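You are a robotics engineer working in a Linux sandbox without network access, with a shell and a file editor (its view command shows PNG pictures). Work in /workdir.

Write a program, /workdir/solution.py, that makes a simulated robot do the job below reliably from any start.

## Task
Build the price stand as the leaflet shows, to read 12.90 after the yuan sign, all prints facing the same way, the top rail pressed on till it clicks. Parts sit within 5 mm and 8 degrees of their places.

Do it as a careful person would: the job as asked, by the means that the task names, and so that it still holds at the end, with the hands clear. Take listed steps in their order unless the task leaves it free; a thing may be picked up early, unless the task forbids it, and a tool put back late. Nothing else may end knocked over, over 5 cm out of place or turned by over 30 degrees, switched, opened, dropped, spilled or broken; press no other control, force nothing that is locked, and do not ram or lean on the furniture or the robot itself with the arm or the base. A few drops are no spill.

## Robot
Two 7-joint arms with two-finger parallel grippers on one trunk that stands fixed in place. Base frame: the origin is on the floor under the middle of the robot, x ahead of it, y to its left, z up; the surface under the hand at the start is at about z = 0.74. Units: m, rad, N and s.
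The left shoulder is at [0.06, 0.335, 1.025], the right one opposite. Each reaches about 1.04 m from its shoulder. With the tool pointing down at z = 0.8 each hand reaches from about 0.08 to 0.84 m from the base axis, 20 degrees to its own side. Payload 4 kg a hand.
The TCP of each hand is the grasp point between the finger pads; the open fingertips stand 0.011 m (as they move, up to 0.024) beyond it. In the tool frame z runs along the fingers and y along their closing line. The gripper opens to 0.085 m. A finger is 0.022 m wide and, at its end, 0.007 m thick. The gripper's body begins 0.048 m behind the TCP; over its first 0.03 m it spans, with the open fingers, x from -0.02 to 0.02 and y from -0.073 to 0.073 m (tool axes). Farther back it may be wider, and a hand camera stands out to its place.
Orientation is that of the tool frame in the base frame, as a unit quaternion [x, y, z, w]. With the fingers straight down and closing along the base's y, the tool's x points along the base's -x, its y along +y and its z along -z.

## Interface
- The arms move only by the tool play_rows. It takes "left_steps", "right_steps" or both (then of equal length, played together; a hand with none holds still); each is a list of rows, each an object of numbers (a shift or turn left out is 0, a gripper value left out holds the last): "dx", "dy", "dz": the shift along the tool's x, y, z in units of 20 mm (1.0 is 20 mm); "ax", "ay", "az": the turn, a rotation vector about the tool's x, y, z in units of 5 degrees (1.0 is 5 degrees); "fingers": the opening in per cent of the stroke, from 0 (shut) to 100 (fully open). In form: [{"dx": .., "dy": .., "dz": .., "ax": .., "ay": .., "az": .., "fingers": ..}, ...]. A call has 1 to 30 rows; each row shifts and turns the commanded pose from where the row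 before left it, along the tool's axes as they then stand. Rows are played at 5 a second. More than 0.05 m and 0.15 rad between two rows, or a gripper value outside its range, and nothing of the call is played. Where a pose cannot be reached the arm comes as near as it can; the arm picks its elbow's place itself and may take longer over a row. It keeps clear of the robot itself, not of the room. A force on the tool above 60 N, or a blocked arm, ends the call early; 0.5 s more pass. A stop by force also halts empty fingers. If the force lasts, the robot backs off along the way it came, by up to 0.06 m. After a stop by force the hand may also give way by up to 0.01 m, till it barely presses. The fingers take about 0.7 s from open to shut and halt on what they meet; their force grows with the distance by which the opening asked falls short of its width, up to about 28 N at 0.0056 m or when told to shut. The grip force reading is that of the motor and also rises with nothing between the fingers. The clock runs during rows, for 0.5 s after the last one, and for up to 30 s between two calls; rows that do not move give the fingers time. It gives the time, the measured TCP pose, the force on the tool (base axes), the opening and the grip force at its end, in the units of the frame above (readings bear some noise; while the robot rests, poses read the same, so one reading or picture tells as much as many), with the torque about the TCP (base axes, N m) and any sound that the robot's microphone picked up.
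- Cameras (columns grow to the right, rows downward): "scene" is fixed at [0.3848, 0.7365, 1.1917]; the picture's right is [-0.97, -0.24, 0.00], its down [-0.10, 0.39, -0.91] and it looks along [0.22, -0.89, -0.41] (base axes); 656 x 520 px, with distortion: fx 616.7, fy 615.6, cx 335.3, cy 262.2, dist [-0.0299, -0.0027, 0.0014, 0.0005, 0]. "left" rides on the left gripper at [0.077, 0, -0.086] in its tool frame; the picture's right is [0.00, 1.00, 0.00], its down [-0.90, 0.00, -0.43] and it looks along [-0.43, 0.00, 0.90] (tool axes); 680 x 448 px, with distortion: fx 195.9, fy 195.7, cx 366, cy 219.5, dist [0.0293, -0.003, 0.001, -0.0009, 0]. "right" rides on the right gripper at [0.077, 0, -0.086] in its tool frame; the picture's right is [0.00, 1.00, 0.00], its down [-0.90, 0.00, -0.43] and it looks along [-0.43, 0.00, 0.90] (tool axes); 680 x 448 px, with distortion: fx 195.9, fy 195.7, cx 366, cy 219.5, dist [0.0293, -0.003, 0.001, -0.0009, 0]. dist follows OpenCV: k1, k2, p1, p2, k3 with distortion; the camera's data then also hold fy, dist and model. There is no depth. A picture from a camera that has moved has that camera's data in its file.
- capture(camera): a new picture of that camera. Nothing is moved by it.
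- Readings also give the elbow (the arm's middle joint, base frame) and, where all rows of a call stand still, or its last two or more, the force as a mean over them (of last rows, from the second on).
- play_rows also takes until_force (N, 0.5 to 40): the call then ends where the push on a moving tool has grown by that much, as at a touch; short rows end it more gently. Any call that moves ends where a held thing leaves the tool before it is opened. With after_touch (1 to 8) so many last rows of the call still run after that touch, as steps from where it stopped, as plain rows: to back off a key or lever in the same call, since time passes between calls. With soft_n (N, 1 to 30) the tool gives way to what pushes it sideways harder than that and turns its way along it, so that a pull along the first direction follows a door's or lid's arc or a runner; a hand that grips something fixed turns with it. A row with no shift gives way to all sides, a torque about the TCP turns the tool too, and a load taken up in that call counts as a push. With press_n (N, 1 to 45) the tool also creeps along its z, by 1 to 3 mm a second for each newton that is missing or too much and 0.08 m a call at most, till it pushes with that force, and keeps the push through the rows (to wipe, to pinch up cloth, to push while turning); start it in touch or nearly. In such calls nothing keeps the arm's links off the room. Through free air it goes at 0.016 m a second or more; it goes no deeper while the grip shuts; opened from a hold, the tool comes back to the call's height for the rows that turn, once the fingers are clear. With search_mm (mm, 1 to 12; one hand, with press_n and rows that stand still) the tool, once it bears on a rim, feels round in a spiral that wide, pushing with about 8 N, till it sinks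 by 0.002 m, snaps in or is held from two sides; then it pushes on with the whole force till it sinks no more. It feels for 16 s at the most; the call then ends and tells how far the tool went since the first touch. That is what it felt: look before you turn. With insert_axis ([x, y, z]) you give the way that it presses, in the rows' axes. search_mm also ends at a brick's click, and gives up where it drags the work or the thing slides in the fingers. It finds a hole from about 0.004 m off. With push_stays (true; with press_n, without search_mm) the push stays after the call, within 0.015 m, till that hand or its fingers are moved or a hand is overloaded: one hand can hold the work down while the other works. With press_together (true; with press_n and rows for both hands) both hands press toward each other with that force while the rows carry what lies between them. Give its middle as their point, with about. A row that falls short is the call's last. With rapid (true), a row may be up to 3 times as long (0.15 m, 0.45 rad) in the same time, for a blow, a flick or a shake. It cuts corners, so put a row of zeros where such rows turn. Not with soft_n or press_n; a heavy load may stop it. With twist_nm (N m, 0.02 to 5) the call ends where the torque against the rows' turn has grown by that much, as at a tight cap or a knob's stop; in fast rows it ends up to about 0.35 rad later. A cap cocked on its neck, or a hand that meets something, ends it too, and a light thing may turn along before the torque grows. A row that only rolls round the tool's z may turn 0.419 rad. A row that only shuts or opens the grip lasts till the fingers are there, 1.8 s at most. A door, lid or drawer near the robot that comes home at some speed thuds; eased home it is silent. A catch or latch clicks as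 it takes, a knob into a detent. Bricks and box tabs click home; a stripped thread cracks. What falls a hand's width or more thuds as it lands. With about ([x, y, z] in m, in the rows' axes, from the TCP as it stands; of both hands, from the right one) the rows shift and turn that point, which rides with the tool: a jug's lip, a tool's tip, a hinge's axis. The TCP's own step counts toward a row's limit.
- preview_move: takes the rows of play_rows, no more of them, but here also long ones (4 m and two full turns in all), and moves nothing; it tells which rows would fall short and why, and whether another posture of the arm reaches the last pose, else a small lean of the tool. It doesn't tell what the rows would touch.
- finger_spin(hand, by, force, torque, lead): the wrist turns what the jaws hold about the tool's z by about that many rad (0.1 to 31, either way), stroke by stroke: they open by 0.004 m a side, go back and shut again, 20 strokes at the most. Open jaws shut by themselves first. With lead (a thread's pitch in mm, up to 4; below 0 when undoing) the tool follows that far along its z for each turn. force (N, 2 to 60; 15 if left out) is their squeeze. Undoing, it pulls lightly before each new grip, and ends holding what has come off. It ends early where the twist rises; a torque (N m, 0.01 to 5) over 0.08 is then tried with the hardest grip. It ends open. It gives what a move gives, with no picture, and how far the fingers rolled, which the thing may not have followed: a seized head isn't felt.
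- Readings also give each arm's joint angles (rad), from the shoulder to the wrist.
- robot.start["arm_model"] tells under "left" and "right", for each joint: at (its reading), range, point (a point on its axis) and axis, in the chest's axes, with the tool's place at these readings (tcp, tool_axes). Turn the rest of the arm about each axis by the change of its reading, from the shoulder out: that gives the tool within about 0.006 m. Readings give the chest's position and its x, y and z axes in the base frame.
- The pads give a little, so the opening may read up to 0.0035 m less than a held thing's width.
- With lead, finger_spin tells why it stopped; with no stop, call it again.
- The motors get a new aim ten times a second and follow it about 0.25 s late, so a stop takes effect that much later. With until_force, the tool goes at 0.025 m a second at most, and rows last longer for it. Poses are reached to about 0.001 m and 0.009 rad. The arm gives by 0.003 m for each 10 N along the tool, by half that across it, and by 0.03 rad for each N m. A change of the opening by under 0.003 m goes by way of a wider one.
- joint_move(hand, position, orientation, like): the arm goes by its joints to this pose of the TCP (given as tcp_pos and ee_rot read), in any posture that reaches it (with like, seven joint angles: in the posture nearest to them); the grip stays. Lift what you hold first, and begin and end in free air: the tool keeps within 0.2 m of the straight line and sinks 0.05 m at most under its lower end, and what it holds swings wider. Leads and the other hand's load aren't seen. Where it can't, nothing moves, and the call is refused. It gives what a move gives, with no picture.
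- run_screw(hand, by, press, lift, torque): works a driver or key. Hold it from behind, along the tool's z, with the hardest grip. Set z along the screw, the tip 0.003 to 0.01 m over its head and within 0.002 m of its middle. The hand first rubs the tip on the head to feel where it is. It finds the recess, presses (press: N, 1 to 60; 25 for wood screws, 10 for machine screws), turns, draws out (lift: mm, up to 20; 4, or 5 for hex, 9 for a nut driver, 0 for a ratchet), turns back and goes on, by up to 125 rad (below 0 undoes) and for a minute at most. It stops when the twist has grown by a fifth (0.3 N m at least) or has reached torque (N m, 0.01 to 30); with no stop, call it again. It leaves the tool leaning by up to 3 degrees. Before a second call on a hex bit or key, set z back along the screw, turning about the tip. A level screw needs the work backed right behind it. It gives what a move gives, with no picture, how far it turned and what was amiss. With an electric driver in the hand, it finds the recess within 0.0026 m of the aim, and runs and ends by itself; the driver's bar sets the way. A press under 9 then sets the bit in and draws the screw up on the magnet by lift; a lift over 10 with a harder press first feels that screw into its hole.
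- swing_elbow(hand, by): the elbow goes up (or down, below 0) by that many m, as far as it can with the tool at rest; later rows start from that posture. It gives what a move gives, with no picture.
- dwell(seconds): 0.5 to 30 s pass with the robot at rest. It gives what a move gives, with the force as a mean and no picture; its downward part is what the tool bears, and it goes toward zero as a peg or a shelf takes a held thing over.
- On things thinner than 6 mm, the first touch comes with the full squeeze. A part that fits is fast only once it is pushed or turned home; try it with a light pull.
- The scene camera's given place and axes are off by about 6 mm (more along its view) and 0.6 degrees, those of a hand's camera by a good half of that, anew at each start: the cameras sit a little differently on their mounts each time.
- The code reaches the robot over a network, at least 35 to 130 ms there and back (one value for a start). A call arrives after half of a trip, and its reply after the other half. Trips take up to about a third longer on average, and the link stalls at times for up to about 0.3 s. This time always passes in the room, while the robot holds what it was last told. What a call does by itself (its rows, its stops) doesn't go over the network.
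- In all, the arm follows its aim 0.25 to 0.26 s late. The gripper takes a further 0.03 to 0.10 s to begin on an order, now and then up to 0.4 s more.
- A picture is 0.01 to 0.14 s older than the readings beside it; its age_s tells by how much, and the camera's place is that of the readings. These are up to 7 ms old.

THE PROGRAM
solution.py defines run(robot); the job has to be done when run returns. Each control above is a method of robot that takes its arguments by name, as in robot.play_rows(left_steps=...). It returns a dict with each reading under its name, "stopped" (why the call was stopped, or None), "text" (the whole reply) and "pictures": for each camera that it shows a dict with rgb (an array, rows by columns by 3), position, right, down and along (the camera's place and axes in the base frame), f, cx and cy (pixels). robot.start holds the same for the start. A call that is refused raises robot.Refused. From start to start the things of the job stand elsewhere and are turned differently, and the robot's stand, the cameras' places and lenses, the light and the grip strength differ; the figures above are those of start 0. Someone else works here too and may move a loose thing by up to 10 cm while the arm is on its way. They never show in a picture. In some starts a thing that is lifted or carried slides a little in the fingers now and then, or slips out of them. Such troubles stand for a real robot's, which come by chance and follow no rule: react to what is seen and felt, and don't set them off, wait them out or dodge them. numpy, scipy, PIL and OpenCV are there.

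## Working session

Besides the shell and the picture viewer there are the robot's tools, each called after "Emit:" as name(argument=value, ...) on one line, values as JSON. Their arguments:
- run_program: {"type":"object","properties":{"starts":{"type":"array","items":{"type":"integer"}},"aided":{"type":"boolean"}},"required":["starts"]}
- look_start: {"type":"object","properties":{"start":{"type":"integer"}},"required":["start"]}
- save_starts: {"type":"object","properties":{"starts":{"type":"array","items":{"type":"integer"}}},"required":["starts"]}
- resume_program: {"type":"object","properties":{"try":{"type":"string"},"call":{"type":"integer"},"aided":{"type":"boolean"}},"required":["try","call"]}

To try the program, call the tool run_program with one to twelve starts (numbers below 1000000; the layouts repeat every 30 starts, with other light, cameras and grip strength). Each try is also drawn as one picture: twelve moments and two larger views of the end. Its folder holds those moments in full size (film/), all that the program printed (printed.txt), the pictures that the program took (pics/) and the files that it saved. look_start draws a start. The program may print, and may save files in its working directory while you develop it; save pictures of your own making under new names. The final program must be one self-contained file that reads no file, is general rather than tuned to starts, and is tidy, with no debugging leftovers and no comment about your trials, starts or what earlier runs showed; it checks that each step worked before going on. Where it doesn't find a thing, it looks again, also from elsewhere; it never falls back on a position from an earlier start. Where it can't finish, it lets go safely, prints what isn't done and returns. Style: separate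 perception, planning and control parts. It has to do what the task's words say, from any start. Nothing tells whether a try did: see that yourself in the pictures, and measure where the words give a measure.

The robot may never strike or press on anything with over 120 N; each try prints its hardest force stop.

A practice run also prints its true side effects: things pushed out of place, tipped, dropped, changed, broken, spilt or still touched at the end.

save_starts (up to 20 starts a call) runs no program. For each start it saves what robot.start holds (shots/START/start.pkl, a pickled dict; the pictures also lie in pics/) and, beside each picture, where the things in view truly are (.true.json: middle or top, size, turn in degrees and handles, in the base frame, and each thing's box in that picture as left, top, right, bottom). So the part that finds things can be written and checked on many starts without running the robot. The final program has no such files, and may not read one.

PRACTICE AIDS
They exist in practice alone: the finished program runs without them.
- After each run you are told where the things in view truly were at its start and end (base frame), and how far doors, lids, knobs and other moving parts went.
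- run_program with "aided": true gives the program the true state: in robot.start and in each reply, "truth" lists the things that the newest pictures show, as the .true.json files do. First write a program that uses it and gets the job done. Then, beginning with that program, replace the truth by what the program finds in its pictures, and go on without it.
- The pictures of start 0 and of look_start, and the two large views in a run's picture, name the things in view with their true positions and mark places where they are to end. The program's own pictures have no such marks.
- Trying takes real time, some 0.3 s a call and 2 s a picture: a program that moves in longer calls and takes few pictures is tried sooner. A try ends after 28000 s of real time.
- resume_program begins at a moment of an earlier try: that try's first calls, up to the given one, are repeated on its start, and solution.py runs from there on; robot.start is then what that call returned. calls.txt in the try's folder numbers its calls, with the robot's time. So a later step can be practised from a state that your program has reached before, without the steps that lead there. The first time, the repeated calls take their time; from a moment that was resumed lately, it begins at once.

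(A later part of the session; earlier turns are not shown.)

View /workdir/v/sc0.png

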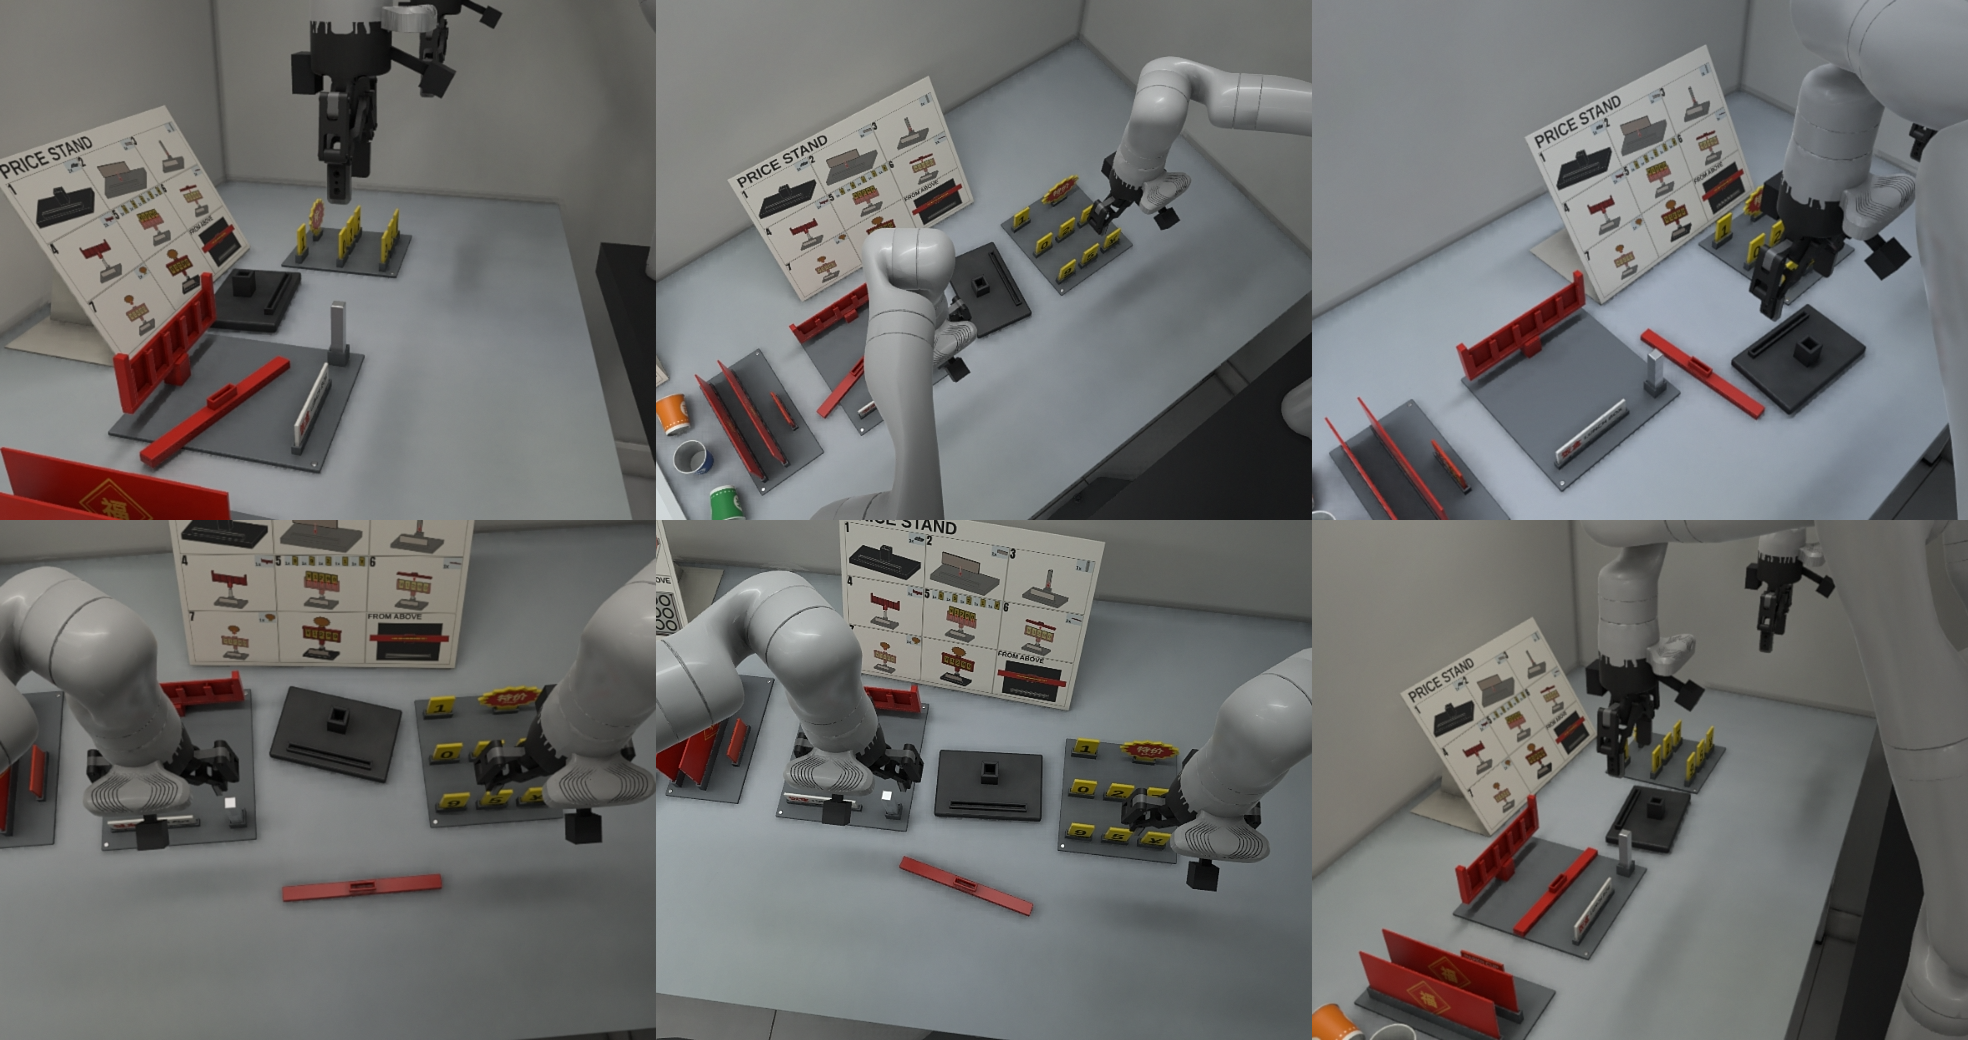

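View /workdir/v/a.png

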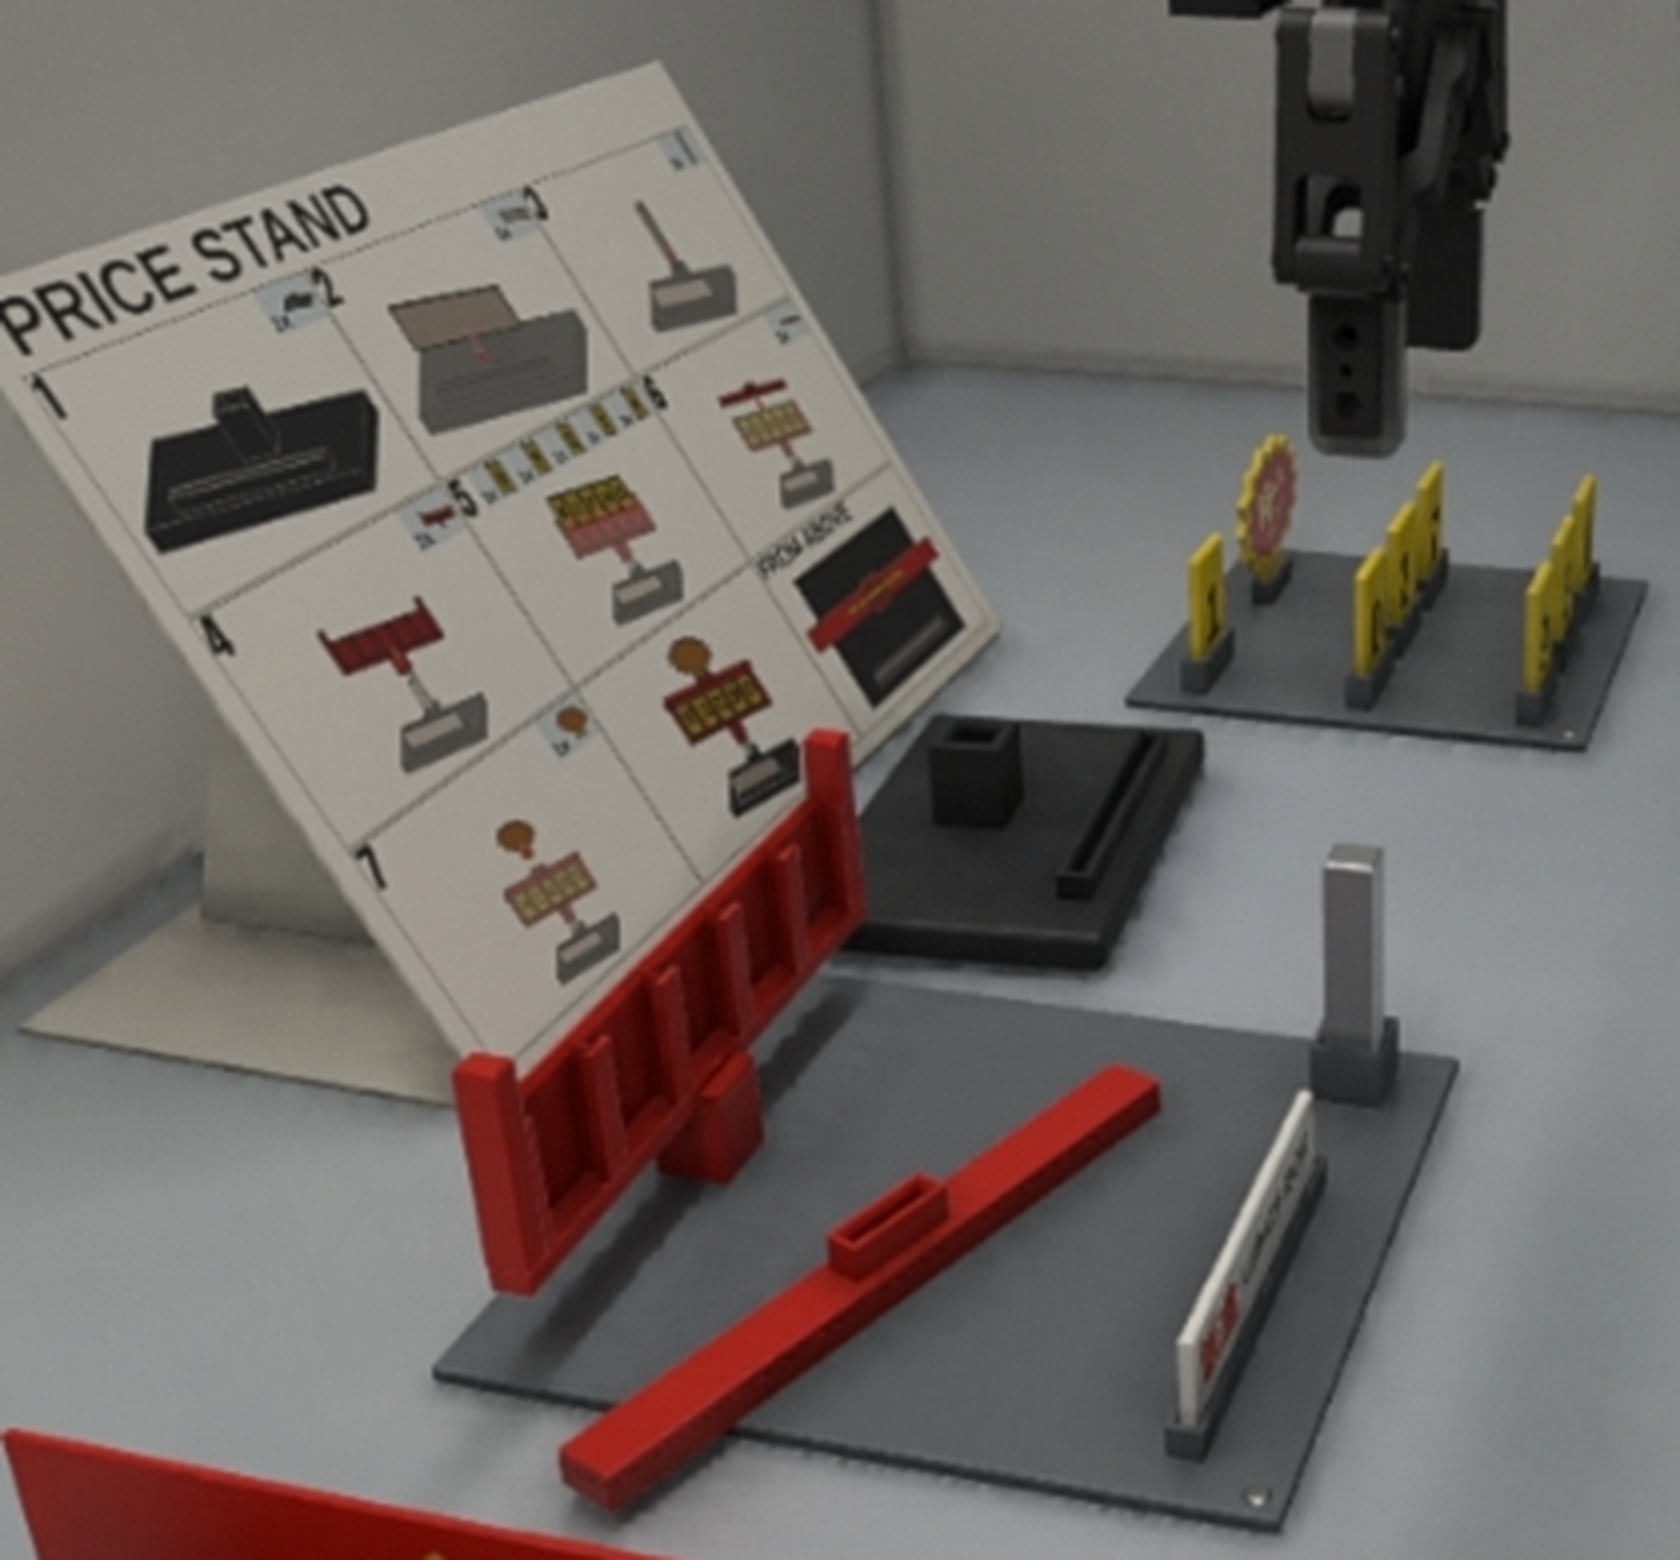

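```bash
cd /workdir; cat > dump.py <<'E'
import json,glob,pickle,numpy as np
from PIL import Image
for s in range(30):
    T={}
    for c in ['scene','left','right']:
        for t in json.load(open(f'shots/{s}/pics/000_{c}.true.json'))['things']:
            T[t['name']+('' if t['name']!='shelf divider' else str(t['centre']))]=t
    st=pickle.load(open(f'shots/{s}/start.pkl','rb'))
    P=st['pictures']
    print('---',s,st['left_tcp_pos'],st['right_tcp_pos'],st['chest position'],st['chest axes'][0],P['scene']['position'],P['left']['f'],P['right']['f'],P['left']['rgb'].shape,P['scene']['f'],P['scene']['rgb'].shape)
    if s<5:
      for n,t in T.items(): print('  ',n,t['centre'],t['yaw'],t['tilt'])
    else: print('  ',[(n.split()[1][:4],t['centre'][:2],t['yaw']) for n,t in T.items() if n in('price stand foot','square pole','figure cassette','top rail','name plate','sale star','figure one tile','yuan sign tile')])
E
python3 dump.py; python3 -c "
import pickle
s=pickle.load(open('shots/0/start.pkl','rb')); print(list(s.keys()))"
```

```text
--- 0 [0.5214, 0.1536, 1.0191] [0.4856, -0.244, 1.0578] [-0.0001, 0.0001, 1.0247] [1.0, 0.0004, 0.0] [0.3848 0.7365 1.1917] 195.9 195.9 (448, 680, 3) 616.7 (520, 656, 3)
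   price stand foot [0.728, -0.066, 0.766] -85.0 0
   square pole [0.555, 0.07, 0.788] -90.0 0
   figure cassette [0.74, 0.16, 0.796] -90.0 0
   yuan sign tile [0.55, -0.36, 0.777] -90.0 0
   figure one tile [0.7, -0.24, 0.777] -90.0 0
   figure two tile [0.625, -0.3, 0.777] -90.0 0
   figure nine tile [0.55, -0.24, 0.777] -90.0 0
   figure nought tile [0.625, -0.24, 0.777] -90.0 0
   sale star [0.701, -0.345, 0.784] -90.0 1
   name plate [0.555, 0.19, 0.764] -90.0 0
   top rail [0.66, 0.201, 0.758] 69.0 0
   figure five tile [0.55, -0.3, 0.777] -90.0 0
   figure seven tile [0.625, -0.36, 0.777] -90.0 0
   cup price ticket [0.645, 0.36, 0.767] -180.0 0
   shelf divider[0.665, 0.405, 0.791] [0.665, 0.405, 0.791] 0.0 0
   shelf divider[0.665, 0.45, 0.791] [0.665, 0.45, 0.791] 0.0 0
--- 1 [0.5014, 0.2091, 1.0195] [0.508, -0.1933, 1.0076] [0.0002, 0.0, 1.0248] [1.0, 0.0, 0.0] [0.1735 0.3469 2.0203] 195.9 195.9 (448, 680, 3) 684.3 (520, 656, 3)
   price stand foot [0.625, 0.008, 0.766] -11.0 0
   square pole [0.555, 0.17, 0.788] -90.0 0
   figure cassette [0.74, 0.26, 0.796] -90.0 0
   yuan sign tile [0.55, -0.26, 0.777] -90.0 0
   figure one tile [0.7, -0.14, 0.777] -90.0 0
   figure two tile [0.625, -0.2, 0.777] -90.0 0
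   figure nine tile [0.55, -0.14, 0.777] -90.0 0
   figure nought tile [0.625, -0.14, 0.777] -90.0 0
   sale star [0.701, -0.245, 0.784] -90.0 1
   name plate [0.555, 0.29, 0.764] -90.0 0
   top rail [0.633, 0.303, 0.758] -73.0 0
   figure five tile [0.55, -0.2, 0.777] -90.0 0
   figure seven tile [0.625, -0.26, 0.777] -90.0 0
   cup price ticket [0.645, 0.46, 0.767] -180.0 0
   shelf divider[0.665, 0.505, 0.791] [0.665, 0.505, 0.791] 0.0 0
   shelf divider[0.665, 0.55, 0.791] [0.665, 0.55, 0.791] 0.0 0
--- 2 [0.4452, 0.1148, 1.0505] [0.4976, -0.2885, 1.0238] [-0.0001, 0.0, 1.0248] [1.0, 0.0, 0.0] [0.2123 0.5484 1.5581] 195.9 195.9 (448, 680, 3) 656.4 (520, 656, 3)
   price stand foot [0.494, -0.031, 0.766] 86.0 0
   square pole [0.605, 0.17, 0.788] -90.0 0
   figure cassette [0.79, 0.26, 0.796] -90.0 0
   yuan sign tile [0.6, -0.26, 0.777] -90.0 0
   figure one tile [0.75, -0.14, 0.777] -90.0 0
   figure two tile [0.675, -0.2, 0.777] -90.0 0
   figure nine tile [0.6, -0.14, 0.777] -90.0 0
   figure nought tile [0.675, -0.14, 0.777] -90.0 0
   sale star [0.751, -0.245, 0.784] -90.0 1
   name plate [0.605, 0.29, 0.764] -90.0 0
   top rail [0.581, 0.099, 0.752] -175.0 0
   figure five tile [0.6, -0.2, 0.777] -90.0 0
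   figure seven tile [0.675, -0.26, 0.777] -90.0 0
--- 3 [0.5209, 0.1551, 0.9982] [0.4918, -0.232, 1.0198] [0.0, 0.0002, 1.0249] [1.0, 0.0, 0.0] [ 0.268  -0.0023  1.7027] 195.9 195.9 (448, 680, 3) 684.3 (520, 656, 3)
   price stand foot [0.68, -0.033, 0.766] -108.0 0
   square pole [0.555, 0.12, 0.788] -90.0 0
   figure cassette [0.74, 0.21, 0.796] -90.0 0
   yuan sign tile [0.55, -0.31, 0.777] -90.0 0
   figure one tile [0.7, -0.19, 0.777] -90.0 0
   figure two tile [0.625, -0.25, 0.777] -90.0 0
   figure nine tile [0.55, -0.19, 0.777] -90.0 0
   figure nought tile [0.625, -0.19, 0.777] -90.0 0
   sale star [0.701, -0.295, 0.784] -90.0 1
   name plate [0.555, 0.24, 0.764] -90.0 0
   top rail [0.443, -0.051, 0.752] 90.0 0
   figure five tile [0.55, -0.25, 0.777] -90.0 0
   figure seven tile [0.625, -0.31, 0.777] -90.0 0
   cup price ticket [0.645, 0.41, 0.767] -180.0 0
   shelf divider[0.665, 0.455, 0.791] [0.665, 0.455, 0.791] 0.0 0
   shelf divider[0.665, 0.5, 0.791] [0.665, 0.5, 0.791] 0.0 0
--- 4 [0.5189, 0.1613, 0.9927] [0.4935, -0.2274, 0.9996] [-0.0001, 0.0002, 1.0249] [1.0, 0.0004, 0.0] [ 0.2567 -0.0245  1.6941] 195.9 195.9 (448, 680, 3) 596.3 (520, 656, 3)
   price stand foot [0.623, 0.017, 0.766] -86.0 0
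   square pole [0.555, 0.17, 0.788] -90.0 0
   figure cassette [0.74, 0.26, 0.796] -90.0 0
   yuan sign tile [0.55, -0.26, 0.777] -90.0 0
   figure one tile [0.7, -0.14, 0.777] -90.0 0
   figure two tile [0.625, -0.2, 0.777] -90.0 0
   figure nine tile [0.55, -0.14, 0.777] -90.0 0
   figure nought tile [0.625, -0.14, 0.777] -90.0 0
   sale star [0.701, -0.245, 0.784] -90.0 1
   name plate [0.555, 0.29, 0.764] -90.0 0
   top rail [0.446, 0.035, 0.752] -104.0 0
   figure five tile [0.55, -0.2, 0.777] -90.0 0
   figure seven tile [0.625, -0.26, 0.777] -90.0 0
   cup price ticket [0.645, 0.46, 0.767] -180.0 0
   price stand leaflet [0.899, 0.093, 0.873] -95.0 0
   shelf divider[0.665, 0.505, 0.791] [0.665, 0.505, 0.791] 0.0 0
--- 5 [0.4982, 0.2168, 1.051] [0.4131, -0.2027, 1.0774] [-0.0001, -0.0, 1.0247] [1.0, 0.0004, 0.0] [0.1683 0.9262 1.5172] 195.9 195.9 (448, 680, 3) 684.3 (520, 656, 3)
   [('stan', [0.576, -0.038], 97.0), ('pole', [0.555, 0.12], -90.0), ('cass', [0.74, 0.21], -90.0), ('sign', [0.55, -0.31], -90.0), ('one', [0.7, -0.19], -90.0), ('star', [0.701, -0.295], -90.0), ('plat', [0.555, 0.24], -90.0), ('rail', [0.637, 0.209], -94.0)]
--- 6 [0.5077, 0.1933, 0.9951] [0.4948, -0.2253, 1.0224] [0.0001, -0.0, 1.0249] [1.0, 0.0004, 0.0] [0.1417 1.4123 1.7114] 195.9 195.9 (448, 680, 3) 684.3 (520, 656, 3)
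   [('stan', [0.499, -0.036], 75.0), ('pole', [0.605, 0.12], -90.0), ('cass', [0.79, 0.21], -90.0), ('sign', [0.6, -0.31], -90.0), ('one', [0.75, -0.19], -90.0), ('star', [0.751, -0.295], -90.0), ('plat', [0.605, 0.24], -90.0), ('rail', [0.507, 0.303], -83.0)]
--- 7 [0.4814, 0.252, 1.0201] [0.4129, -0.2026, 1.0814] [-0.0001, 0.0001, 1.0247] [1.0, 0.0004, 0.0] [0.471  0.6747 1.47  ] 195.9 195.9 (448, 680, 3) 505.9 (520, 656, 3)
   [('stan', [0.621, -0.014], 155.0), ('pole', [0.605, 0.17], -90.0), ('cass', [0.79, 0.26], -90.0), ('sign', [0.6, -0.26], -90.0), ('one', [0.75, -0.14], -90.0), ('star', [0.751, -0.245], -90.0), ('plat', [0.605, 0.29], -90.0), ('rail', [0.664, 0.29], -86.0)]
--- 8 [0.5133, 0.1783, 0.9904] [0.5165, -0.168, 1.0404] [0.0001, 0.0001, 1.0248] [1.0, 0.0, 0.0] [-0.2971  1.2069  1.715 ] 195.9 195.9 (448, 680, 3) 684.3 (520, 656, 3)
   [('stan', [0.525, 0.021], -74.0), ('pole', [0.605, 0.17], -90.0), ('cass', [0.79, 0.26], -90.0), ('sign', [0.6, -0.26], -90.0), ('one', [0.75, -0.14], -90.0), ('star', [0.751, -0.245], -90.0), ('plat', [0.605, 0.29], -90.0), ('rail', [0.503, 0.34], 82.0)]
--- 9 [0.5161, 0.17, 1.0364] [0.422, -0.1835, 1.0775] [0.0, -0.0, 1.0247] [1.0, 0.0, 0.0] [0.3041 0.7289 1.4228] 195.9 195.9 (448, 680, 3) 684.3 (520, 656, 3)
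   [('stan', [0.421, 0.019], 144.0), ('pole', [0.555, 0.17], -90.0), ('cass', [0.74, 0.26], -90.0), ('sign', [0.55, -0.26], -90.0), ('one', [0.7, -0.14], -90.0), ('star', [0.701, -0.245], -90.0), ('plat', [0.555, 0.29], -90.0), ('rail', [0.649, 0.084], 91.0)]
--- 10 [0.5122, 0.1815, 0.9917] [0.5034, -0.204, 1.0381] [-0.0001, -0.0, 1.0249] [1.0, 0.0, 0.0] [0.2794 0.0597 1.7043] 195.9 195.9 (448, 680, 3) 619.8 (520, 656, 3)
   [('stan', [0.543, -0.027], -176.0), ('pole', [0.555, 0.17], -90.0), ('cass', [0.74, 0.26], -90.0), ('sign', [0.55, -0.26], -90.0), ('one', [0.7, -0.14], -90.0), ('star', [0.701, -0.245], -90.0), ('plat', [0.555, 0.29], -90.0), ('rail', [0.729, 0.038], -54.0)]
--- 11 [0.5202, 0.1569, 1.0105] [0.418, -0.1912, 1.0689] [0.0001, 0.0001, 1.0249] [1.0, 0.0004, 0.0] [ 0.4229 -0.0257  1.7488] 195.9 195.9 (448, 680, 3) 613.7 (520, 656, 3)
   [('stan', [0.625, -0.051], 75.0), ('pole', [0.605, 0.12], -90.0), ('cass', [0.79, 0.21], -90.0), ('sign', [0.6, -0.31], -90.0), ('one', [0.75, -0.19], -90.0), ('star', [0.751, -0.295], -90.0), ('plat', [0.605, 0.24], -90.0), ('rail', [0.697, 0.263], 70.0)]
--- 12 [0.4417, 0.1268, 1.0459] [0.4859, -0.2434, 1.0597] [0.0001, 0.0002, 1.0249] [1.0, 0.0004, 0.0] [0.1746 0.9487 1.7227] 195.9 195.9 (448, 680, 3) 684.3 (520, 656, 3)
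   [('stan', [0.43, -0.141], 123.0), ('pole', [0.555, 0.07], -90.0), ('cass', [0.74, 0.16], -90.0), ('sign', [0.55, -0.36], -90.0), ('one', [0.7, -0.24], -90.0), ('star', [0.701, -0.345], -90.0), ('plat', [0.555, 0.19], -90.0), ('rail', [0.868, 0.252], -79.0)]
--- 13 [0.5148, 0.1738, 1.0197] [0.5651, -0.3176, 0.9844] [0.0, 0.0001, 1.0247] [1.0, 0.0004, 0.0] [0.2614 0.7096 1.3337] 195.9 195.9 (448, 680, 3) 621.4 (520, 656, 3)
   [('stan', [0.524, 0.03], -102.0), ('pole', [0.555, 0.17], -90.0), ('cass', [0.74, 0.26], -90.0), ('sign', [0.55, -0.26], -90.0), ('one', [0.7, -0.14], -90.0), ('star', [0.701, -0.245], -90.0), ('plat', [0.555, 0.29], -90.0), ('rail', [0.652, 0.041], -76.0)]
--- 14 [0.516, 0.1707, 1.0227] [0.5179, -0.288, 0.9869] [-0.0, 0.0002, 1.0248] [1.0, 0.0, 0.0] [0.0691 1.2636 1.7181] 195.9 195.9 (448, 680, 3) 684.3 (520, 656, 3)
   [('stan', [0.549, -0.03], -138.0), ('pole', [0.605, 0.12], -90.0), ('cass', [0.79, 0.21], -90.0), ('sign', [0.6, -0.31], -90.0), ('one', [0.75, -0.19], -90.0), ('star', [0.751, -0.295], -90.0), ('plat', [0.605, 0.24], -90.0), ('rail', [0.717, -0.032], -71.0)]
--- 15 [0.4176, 0.1925, 1.078] [0.4973, -0.2201, 1.0545] [0.0, 0.0001, 1.0248] [1.0, 0.0004, 0.0] [0.3442 0.4965 1.586 ] 195.9 195.9 (448, 680, 3) 527.7 (520, 656, 3)
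   [('stan', [0.581, -0.031], -23.0), ('pole', [0.605, 0.12], -90.0), ('cass', [0.79, 0.21], -90.0), ('sign', [0.6, -0.31], -90.0), ('one', [0.75, -0.19], -90.0), ('star', [0.751, -0.295], -90.0), ('plat', [0.605, 0.24], -90.0), ('rail', [0.711, 0.273], -108.0)]
--- 16 [0.4875, 0.2401, 1.0488] [0.501, -0.211, 1.0614] [-0.0002, -0.0001, 1.0249] [1.0, 0.0004, 0.0] [ 0.355  -0.051   1.7239] 195.9 195.9 (448, 680, 3) 553.3 (520, 656, 3)
   [('stan', [0.588, 0.022], -4.0), ('pole', [0.555, 0.17], -90.0), ('cass', [0.74, 0.26], -90.0), ('sign', [0.55, -0.26], -90.0), ('one', [0.7, -0.14], -90.0), ('star', [0.701, -0.245], -90.0), ('plat', [0.555, 0.29], -90.0), ('rail', [0.645, 0.26], -90.0)]
--- 17 [0.4768, 0.2604, 1.0653] [0.5058, -0.1991, 1.0352] [0.0001, -0.0001, 1.0247] [1.0, 0.0, 0.0] [0.0514 0.8843 1.5463] 195.9 195.9 (448, 680, 3) 684.3 (520, 656, 3)
   [('stan', [0.667, 0.002], -43.0), ('pole', [0.605, 0.17], -90.0), ('cass', [0.79, 0.26], -90.0), ('sign', [0.6, -0.26], -90.0), ('one', [0.75, -0.14], -90.0), ('star', [0.751, -0.245], -90.0), ('plat', [0.605, 0.29], -90.0), ('rail', [0.708, 0.279], -108.0)]
--- 18 [0.483, 0.2494, 1.0581] [0.5198, -0.1592, 0.998] [0.0001, 0.0, 1.0249] [1.0, 0.0004, 0.0] [0.2766 0.7536 1.3502] 195.9 195.9 (448, 680, 3) 662.8 (520, 656, 3)
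   [('stan', [0.523, 0.008], 163.0), ('pole', [0.555, 0.17], -90.0), ('cass', [0.74, 0.26], -90.0), ('sign', [0.55, -0.26], -90.0), ('one', [0.7, -0.14], -90.0), ('star', [0.701, -0.245], -90.0), ('plat', [0.555, 0.29], -90.0), ('rail', [0.684, 0.3], -93.0)]
--- 19 [0.5098, 0.1882, 1.0016] [0.4965, -0.2211, 0.9843] [0.0001, -0.0, 1.0247] [1.0, 0.0004, 0.0] [ 3.2560e-01 -1.0000e-03  1.7372e+00] 195.9 195.9 (448, 680, 3) 626.3 (520, 656, 3)
   [('stan', [0.561, -0.034], -113.0), ('pole', [0.555, 0.12], -90.0), ('cass', [0.74, 0.21], -90.0), ('sign', [0.55, -0.31], -90.0), ('one', [0.7, -0.19], -90.0), ('star', [0.701, -0.295], -90.0), ('plat', [0.555, 0.24], -90.0), ('rail', [0.663, 0.24], 105.0)]
--- 20 [0.4828, 0.2491, 1.0767] [0.497, -0.22, 1.0467] [-0.0001, 0.0, 1.0249] [1.0, 0.0004, 0.0] [-0.096   0.8725  1.5866] 195.9 195.9 (448, 680, 3) 684.3 (520, 656, 3)
   [('stan', [0.497, 0.021], 146.0), ('pole', [0.555, 0.17], -90.0), ('cass', [0.74, 0.26], -90.0), ('sign', [0.55, -0.26], -90.0), ('one', [0.7, -0.14], -90.0), ('star', [0.701, -0.245], -90.0), ('plat', [0.555, 0.29], -90.0), ('rail', [0.379, 0.284], -59.0)]
--- 21 [0.4275, 0.1694, 1.0722] [0.4258, -0.1728, 1.0769] [0.0001, 0.0001, 1.0248] [1.0, 0.0004, 0.0] [0.2179 0.9501 1.5869] 195.9 195.9 (448, 680, 3) 684.3 (520, 656, 3)
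   [('stan', [0.689, -0.03], -105.0), ('pole', [0.555, 0.12], -90.0), ('cass', [0.74, 0.21], -90.0), ('sign', [0.55, -0.31], -90.0), ('one', [0.7, -0.19], -90.0), ('star', [0.701, -0.295], -90.0), ('plat', [0.555, 0.24], -90.0), ('rail', [0.643, 0.256], -91.0)]
--- 22 [0.492, 0.2303, 0.9894] [0.5127, -0.181, 1.035] [0.0, 0.0001, 1.0248] [1.0, 0.0004, 0.0] [-0.0838  0.9066  1.4967] 195.9 195.9 (448, 680, 3) 684.3 (520, 656, 3)
   [('stan', [0.467, 0.006], -18.0), ('pole', [0.555, 0.17], -90.0), ('cass', [0.74, 0.26], -90.0), ('sign', [0.55, -0.26], -90.0), ('one', [0.7, -0.14], -90.0), ('star', [0.701, -0.245], -90.0), ('plat', [0.555, 0.29], -90.0), ('rail', [0.627, 0.119], 96.0)]
--- 23 [0.4939, 0.2264, 1.0136] [0.5173, -0.1668, 1.0059] [0.0001, 0.0, 1.0248] [1.0, 0.0004, 0.0] [0.2873 0.0715 1.713 ] 195.9 195.9 (448, 680, 3) 619.3 (520, 656, 3)
   [('stan', [0.56, 0.006], 18.0), ('pole', [0.605, 0.17], -90.0), ('cass', [0.79, 0.26], -90.0), ('sign', [0.6, -0.26], -90.0), ('one', [0.75, -0.14], -90.0), ('star', [0.751, -0.245], -90.0), ('plat', [0.605, 0.29], -90.0), ('rail', [0.443, 0.231], -62.0)]
--- 24 [0.483, 0.2488, 0.997] [0.5164, -0.1697, 1.0079] [-0.0002, 0.0002, 1.0247] [1.0, 0.0004, 0.0] [0.2483 0.7719 1.1293] 195.9 195.9 (448, 680, 3) 613.4 (520, 656, 3)
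   [('stan', [0.582, -0.004], -175.0), ('pole', [0.555, 0.17], -90.0), ('cass', [0.74, 0.26], -90.0), ('sign', [0.55, -0.26], -90.0), ('one', [0.7, -0.14], -90.0), ('star', [0.701, -0.245], -90.0), ('plat', [0.555, 0.29], -90.0), ('rail', [0.648, 0.257], -95.0)]
--- 25 [0.4981, 0.2171, 1.0613] [0.4793, -0.2564, 1.083] [-0.0001, -0.0, 1.0248] [1.0, 0.0004, 0.0] [0.174  0.6917 1.3524] 195.9 195.9 (448, 680, 3) 624.9 (520, 656, 3)
   [('stan', [0.502, -0.008], 147.0), ('pole', [0.555, 0.17], -90.0), ('cass', [0.74, 0.26], -90.0), ('sign', [0.55, -0.26], -90.0), ('one', [0.7, -0.14], -90.0), ('star', [0.701, -0.245], -90.0), ('plat', [0.555, 0.29], -90.0), ('rail', [0.634, 0.286], 77.0)]
--- 26 [0.435, 0.1497, 1.0717] [0.4354, -0.148, 1.0534] [-0.0001, 0.0, 1.0247] [1.0, 0.0004, 0.0] [0.3544 0.5467 1.539 ] 195.9 195.9 (448, 680, 3) 508.3 (520, 656, 3)
   [('stan', [0.684, 0.003], 155.0), ('pole', [0.555, 0.17], -90.0), ('cass', [0.74, 0.26], -90.0), ('sign', [0.55, -0.26], -90.0), ('one', [0.7, -0.14], -90.0), ('star', [0.701, -0.245], -90.0), ('plat', [0.555, 0.29], -90.0), ('rail', [0.442, 0.187], 80.0)]
--- 27 [0.5235, 0.1458, 1.0077] [0.5001, -0.2132, 1.0372] [-0.0001, -0.0001, 1.0248] [1.0, 0.0004, 0.0] [0.3973 0.2072 1.7214] 195.9 195.9 (448, 680, 3) 575.0 (520, 656, 3)
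   [('stan', [0.669, -0.012], 0.0), ('pole', [0.605, 0.12], -90.0), ('cass', [0.79, 0.21], -90.0), ('sign', [0.6, -0.31], -90.0), ('one', [0.75, -0.19], -90.0), ('star', [0.751, -0.295], -90.0), ('plat', [0.605, 0.24], -90.0), ('rail', [0.735, 0.243], 95.0)]
--- 28 [0.4977, 0.2185, 1.0199] [0.5001, -0.2131, 1.0264] [-0.0001, -0.0, 1.0247] [1.0, 0.0004, 0.0] [ 0.4047 -0.0599  1.7644] 195.9 195.9 (448, 680, 3) 522.8 (520, 656, 3)
   [('stan', [0.568, 0.017], 27.0), ('pole', [0.555, 0.17], -90.0), ('cass', [0.74, 0.26], -90.0), ('sign', [0.55, -0.26], -90.0), ('one', [0.7, -0.14], -90.0), ('star', [0.701, -0.245], -90.0), ('plat', [0.555, 0.29], -90.0), ('rail', [0.38, 0.233], -107.0)]
--- 29 [0.4116, 0.2052, 1.0893] [0.5022, -0.2079, 0.9957] [0.0001, 0.0001, 1.0248] [1.0, 0.0004, 0.0] [-0.069   1.5302  2.2205] 195.9 195.9 (448, 680, 3) 684.3 (520, 656, 3)
   [('stan', [0.692, 0.011], -33.0), ('pole', [0.555, 0.17], -90.0), ('cass', [0.74, 0.26], -90.0), ('sign', [0.55, -0.26], -90.0), ('one', [0.7, -0.14], -90.0), ('star', [0.701, -0.245], -90.0), ('plat', [0.555, 0.29], -90.0), ('rail', [0.397, 0.108], -120.0)]
['stopped', 'text', 'clock', 'left_tcp_pos', 'left_ee_rot', 'left_wrist_force', 'left_wrist_torque', 'left_gripper_width', 'left_finger_force', 'left_joint angles', 'left_elbow', 'right_tcp_pos', 'right_ee_rot', 'right_wrist_force', 'right_wrist_torque', 'right_gripper_width', 'right_finger_force', 'right_joint angles', 'right_elbow', 'chest position', 'chest axes', 'pictures', 'arm_model']
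```

```bash
cd /workdir; python3 -c "
from PIL import Image
for k in range(2):
  W=Image.new('RGB',(400*5,317*3))
  for i in range(15):
    im=Image.open(f'shots/{k*15+i}/pics/000_scene.png').resize((400,317),Image.LANCZOS); W.paste(im,(400*(i%5),317*(i//5)))
  W.save(f'v/sc{k}.png')
"
```

```text
(no output)
```

View /workdir/v/sc0.png

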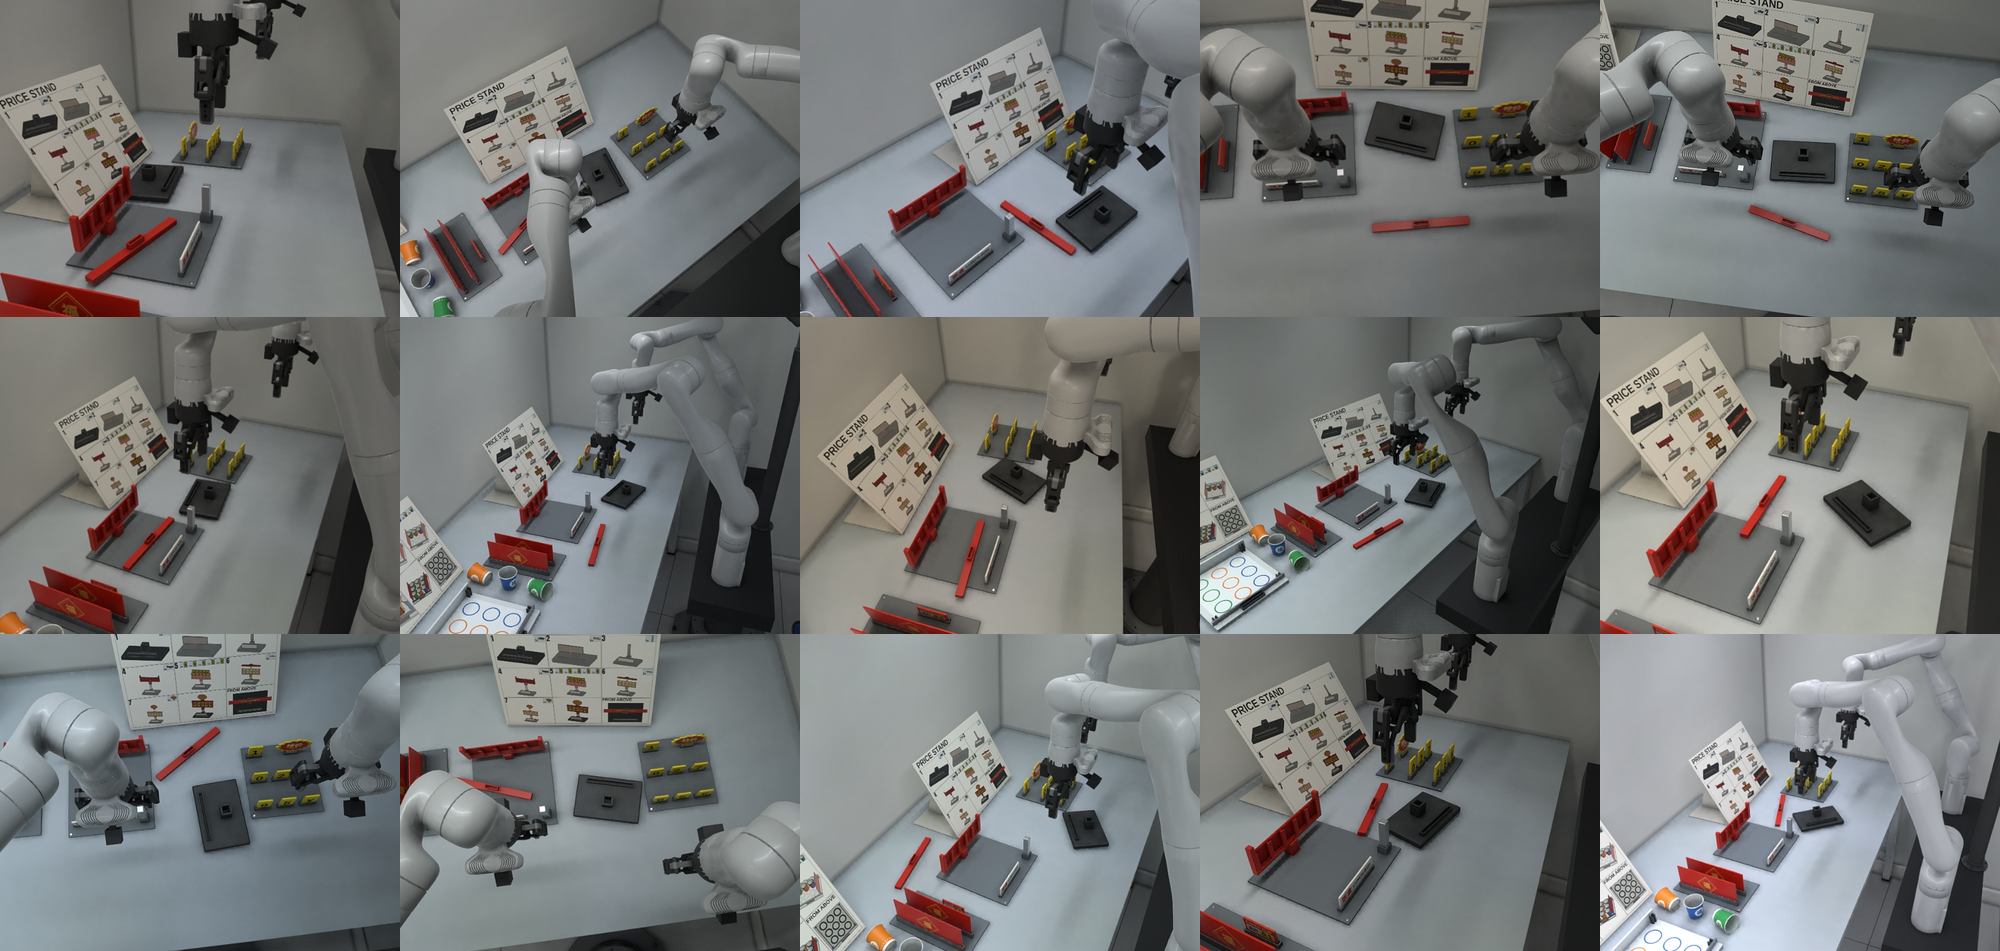

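View /workdir/v/sc1.png

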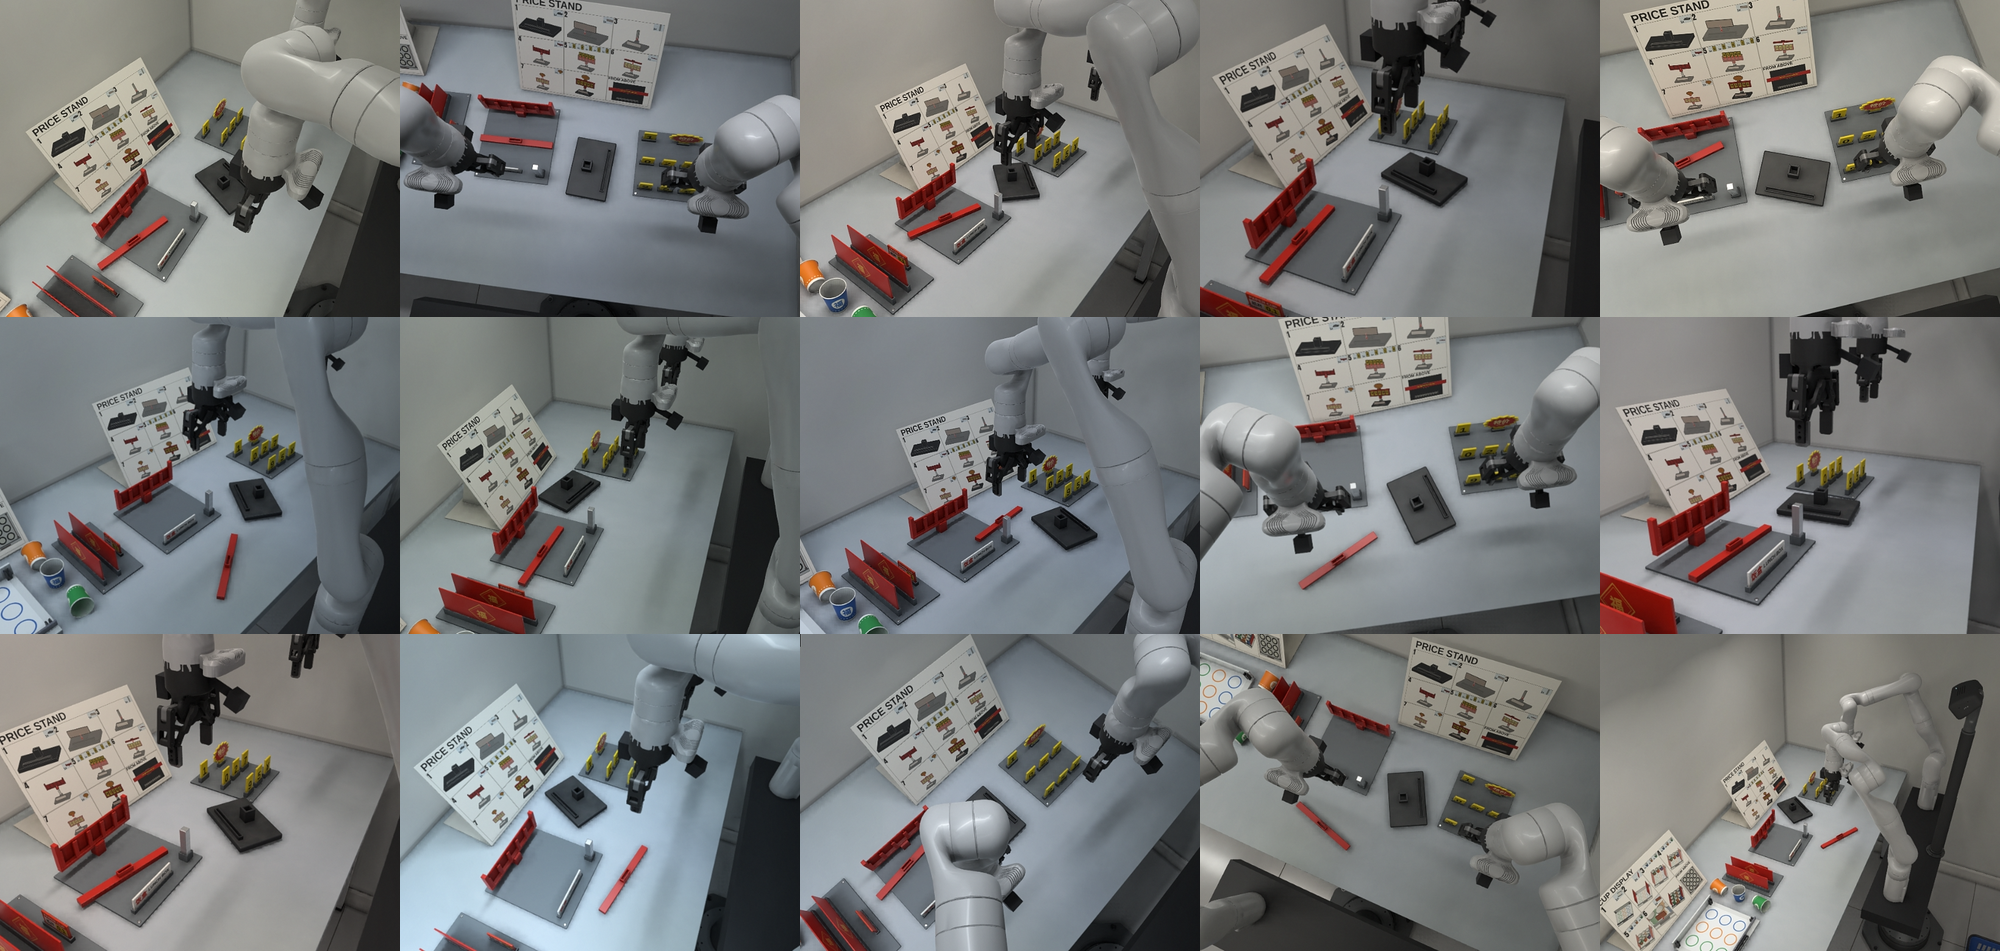

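Emit:
look_start(start=10)

```text
clock: 0.0
left_tcp_pos: [0.5122, 0.1815, 0.9917]
left_ee_rot: [0.0, 1.0, 0.0, 0.0]
left_wrist_force: [-0.1, 0.3, -0.5]
left_wrist_torque: [-0.01, -0.01, 0.01]
left_gripper_width: 0.0851
left_finger_force: 0.0
left_joint angles: [-0.115, 0.536, -0.7, 1.45, 0.351, 1.283, 2.525]
left_elbow: [0.2693, 0.3603, 1.3872]
right_tcp_pos: [0.5034, -0.204, 1.0381]
right_ee_rot: [0.0, 1.0, 0.0, 0.0]
right_wrist_force: [-0.3, -0.6, 0.0]
right_wrist_torque: [0.02, -0.02, 0.02]
right_gripper_width: 0.085
right_finger_force: 0.0
right_joint angles: [-0.243, 0.503, -0.848, 1.395, 0.375, 1.41, 2.539]
right_elbow: [0.2519, -0.3841, 1.3928]
chest position: [-0.0001, -0.0, 1.0249]
chest axes: [[1.0, 0.0, 0.0], [0.0, 1.0, 0.0], [0.0, 0.0, 1.0]]
pictures: runs/003_start10/pics/000_scene.png, runs/003_start10/pics/000_right.png, runs/003_start10/pics/000_left.png
```

View /workdir/runs/003_start10/pics/000_scene.png

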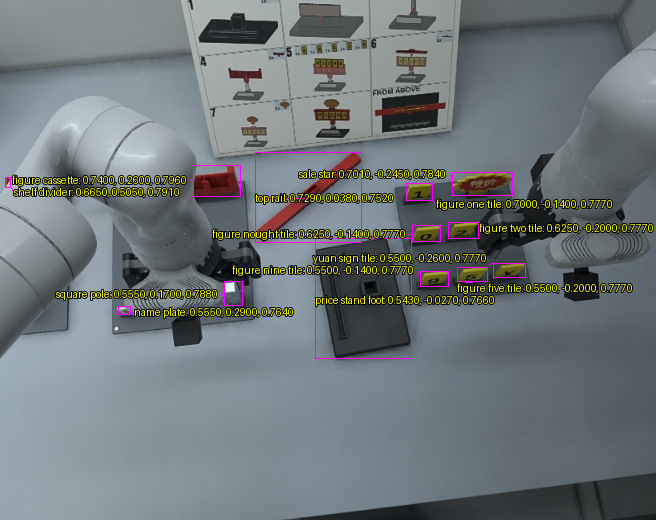

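```bash
cd /workdir; python3 -c "
from PIL import Image
im=Image.open('shots/19/pics/000_scene.png').crop((40,0,380,200)).resize((1700,1000),Image.LANCZOS); im.save('v/a.png')
"; grep -h -o '{"name": "price stand leaflet[^}]*}' shots/*/pics/*.true.json | sort | uniq | cut -c1-160 | head -40; cat shots/*/pics/*.true.json | grep -o '"name": "[^"]*"' | sort | uniq -c
```

```text
{"name": "price stand leaflet", "centre": [0.892, -0.05, 0.873], "size": [0.42, 0.193, 0.265], "yaw": -94.0, "tilt": 0, "foot_top_z": [0.74, 1.005], "box": [128
{"name": "price stand leaflet", "centre": [0.892, -0.05, 0.873], "size": [0.42, 0.193, 0.265], "yaw": -94.0, "tilt": 0, "foot_top_z": [0.74, 1.005], "box": [18,
{"name": "price stand leaflet", "centre": [0.892, -0.05, 0.873], "size": [0.42, 0.193, 0.265], "yaw": -94.0, "tilt": 0, "foot_top_z": [0.74, 1.005], "box": [313
{"name": "price stand leaflet", "centre": [0.899, 0.093, 0.873], "size": [0.42, 0.193, 0.265], "yaw": -95.0, "tilt": 0, "foot_top_z": [0.74, 1.005], "box": [181
{"name": "price stand leaflet", "centre": [0.899, 0.093, 0.873], "size": [0.42, 0.193, 0.265], "yaw": -95.0, "tilt": 0, "foot_top_z": [0.74, 1.005], "box": [182
{"name": "price stand leaflet", "centre": [0.899, 0.093, 0.873], "size": [0.42, 0.193, 0.265], "yaw": -95.0, "tilt": 0, "foot_top_z": [0.74, 1.005], "box": [403
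     78 "name": "cup price ticket"
     90 "name": "figure cassette"
     90 "name": "figure five tile"
     90 "name": "figure nine tile"
     90 "name": "figure nought tile"
     90 "name": "figure one tile"
     90 "name": "figure seven tile"
     90 "name": "figure two tile"
     90 "name": "name plate"
     90 "name": "price stand foot"
      6 "name": "price stand leaflet"
     90 "name": "sale star"
    114 "name": "shelf divider"
     90 "name": "square pole"
     90 "name": "top rail"
     90 "name": "yuan sign tile"
```

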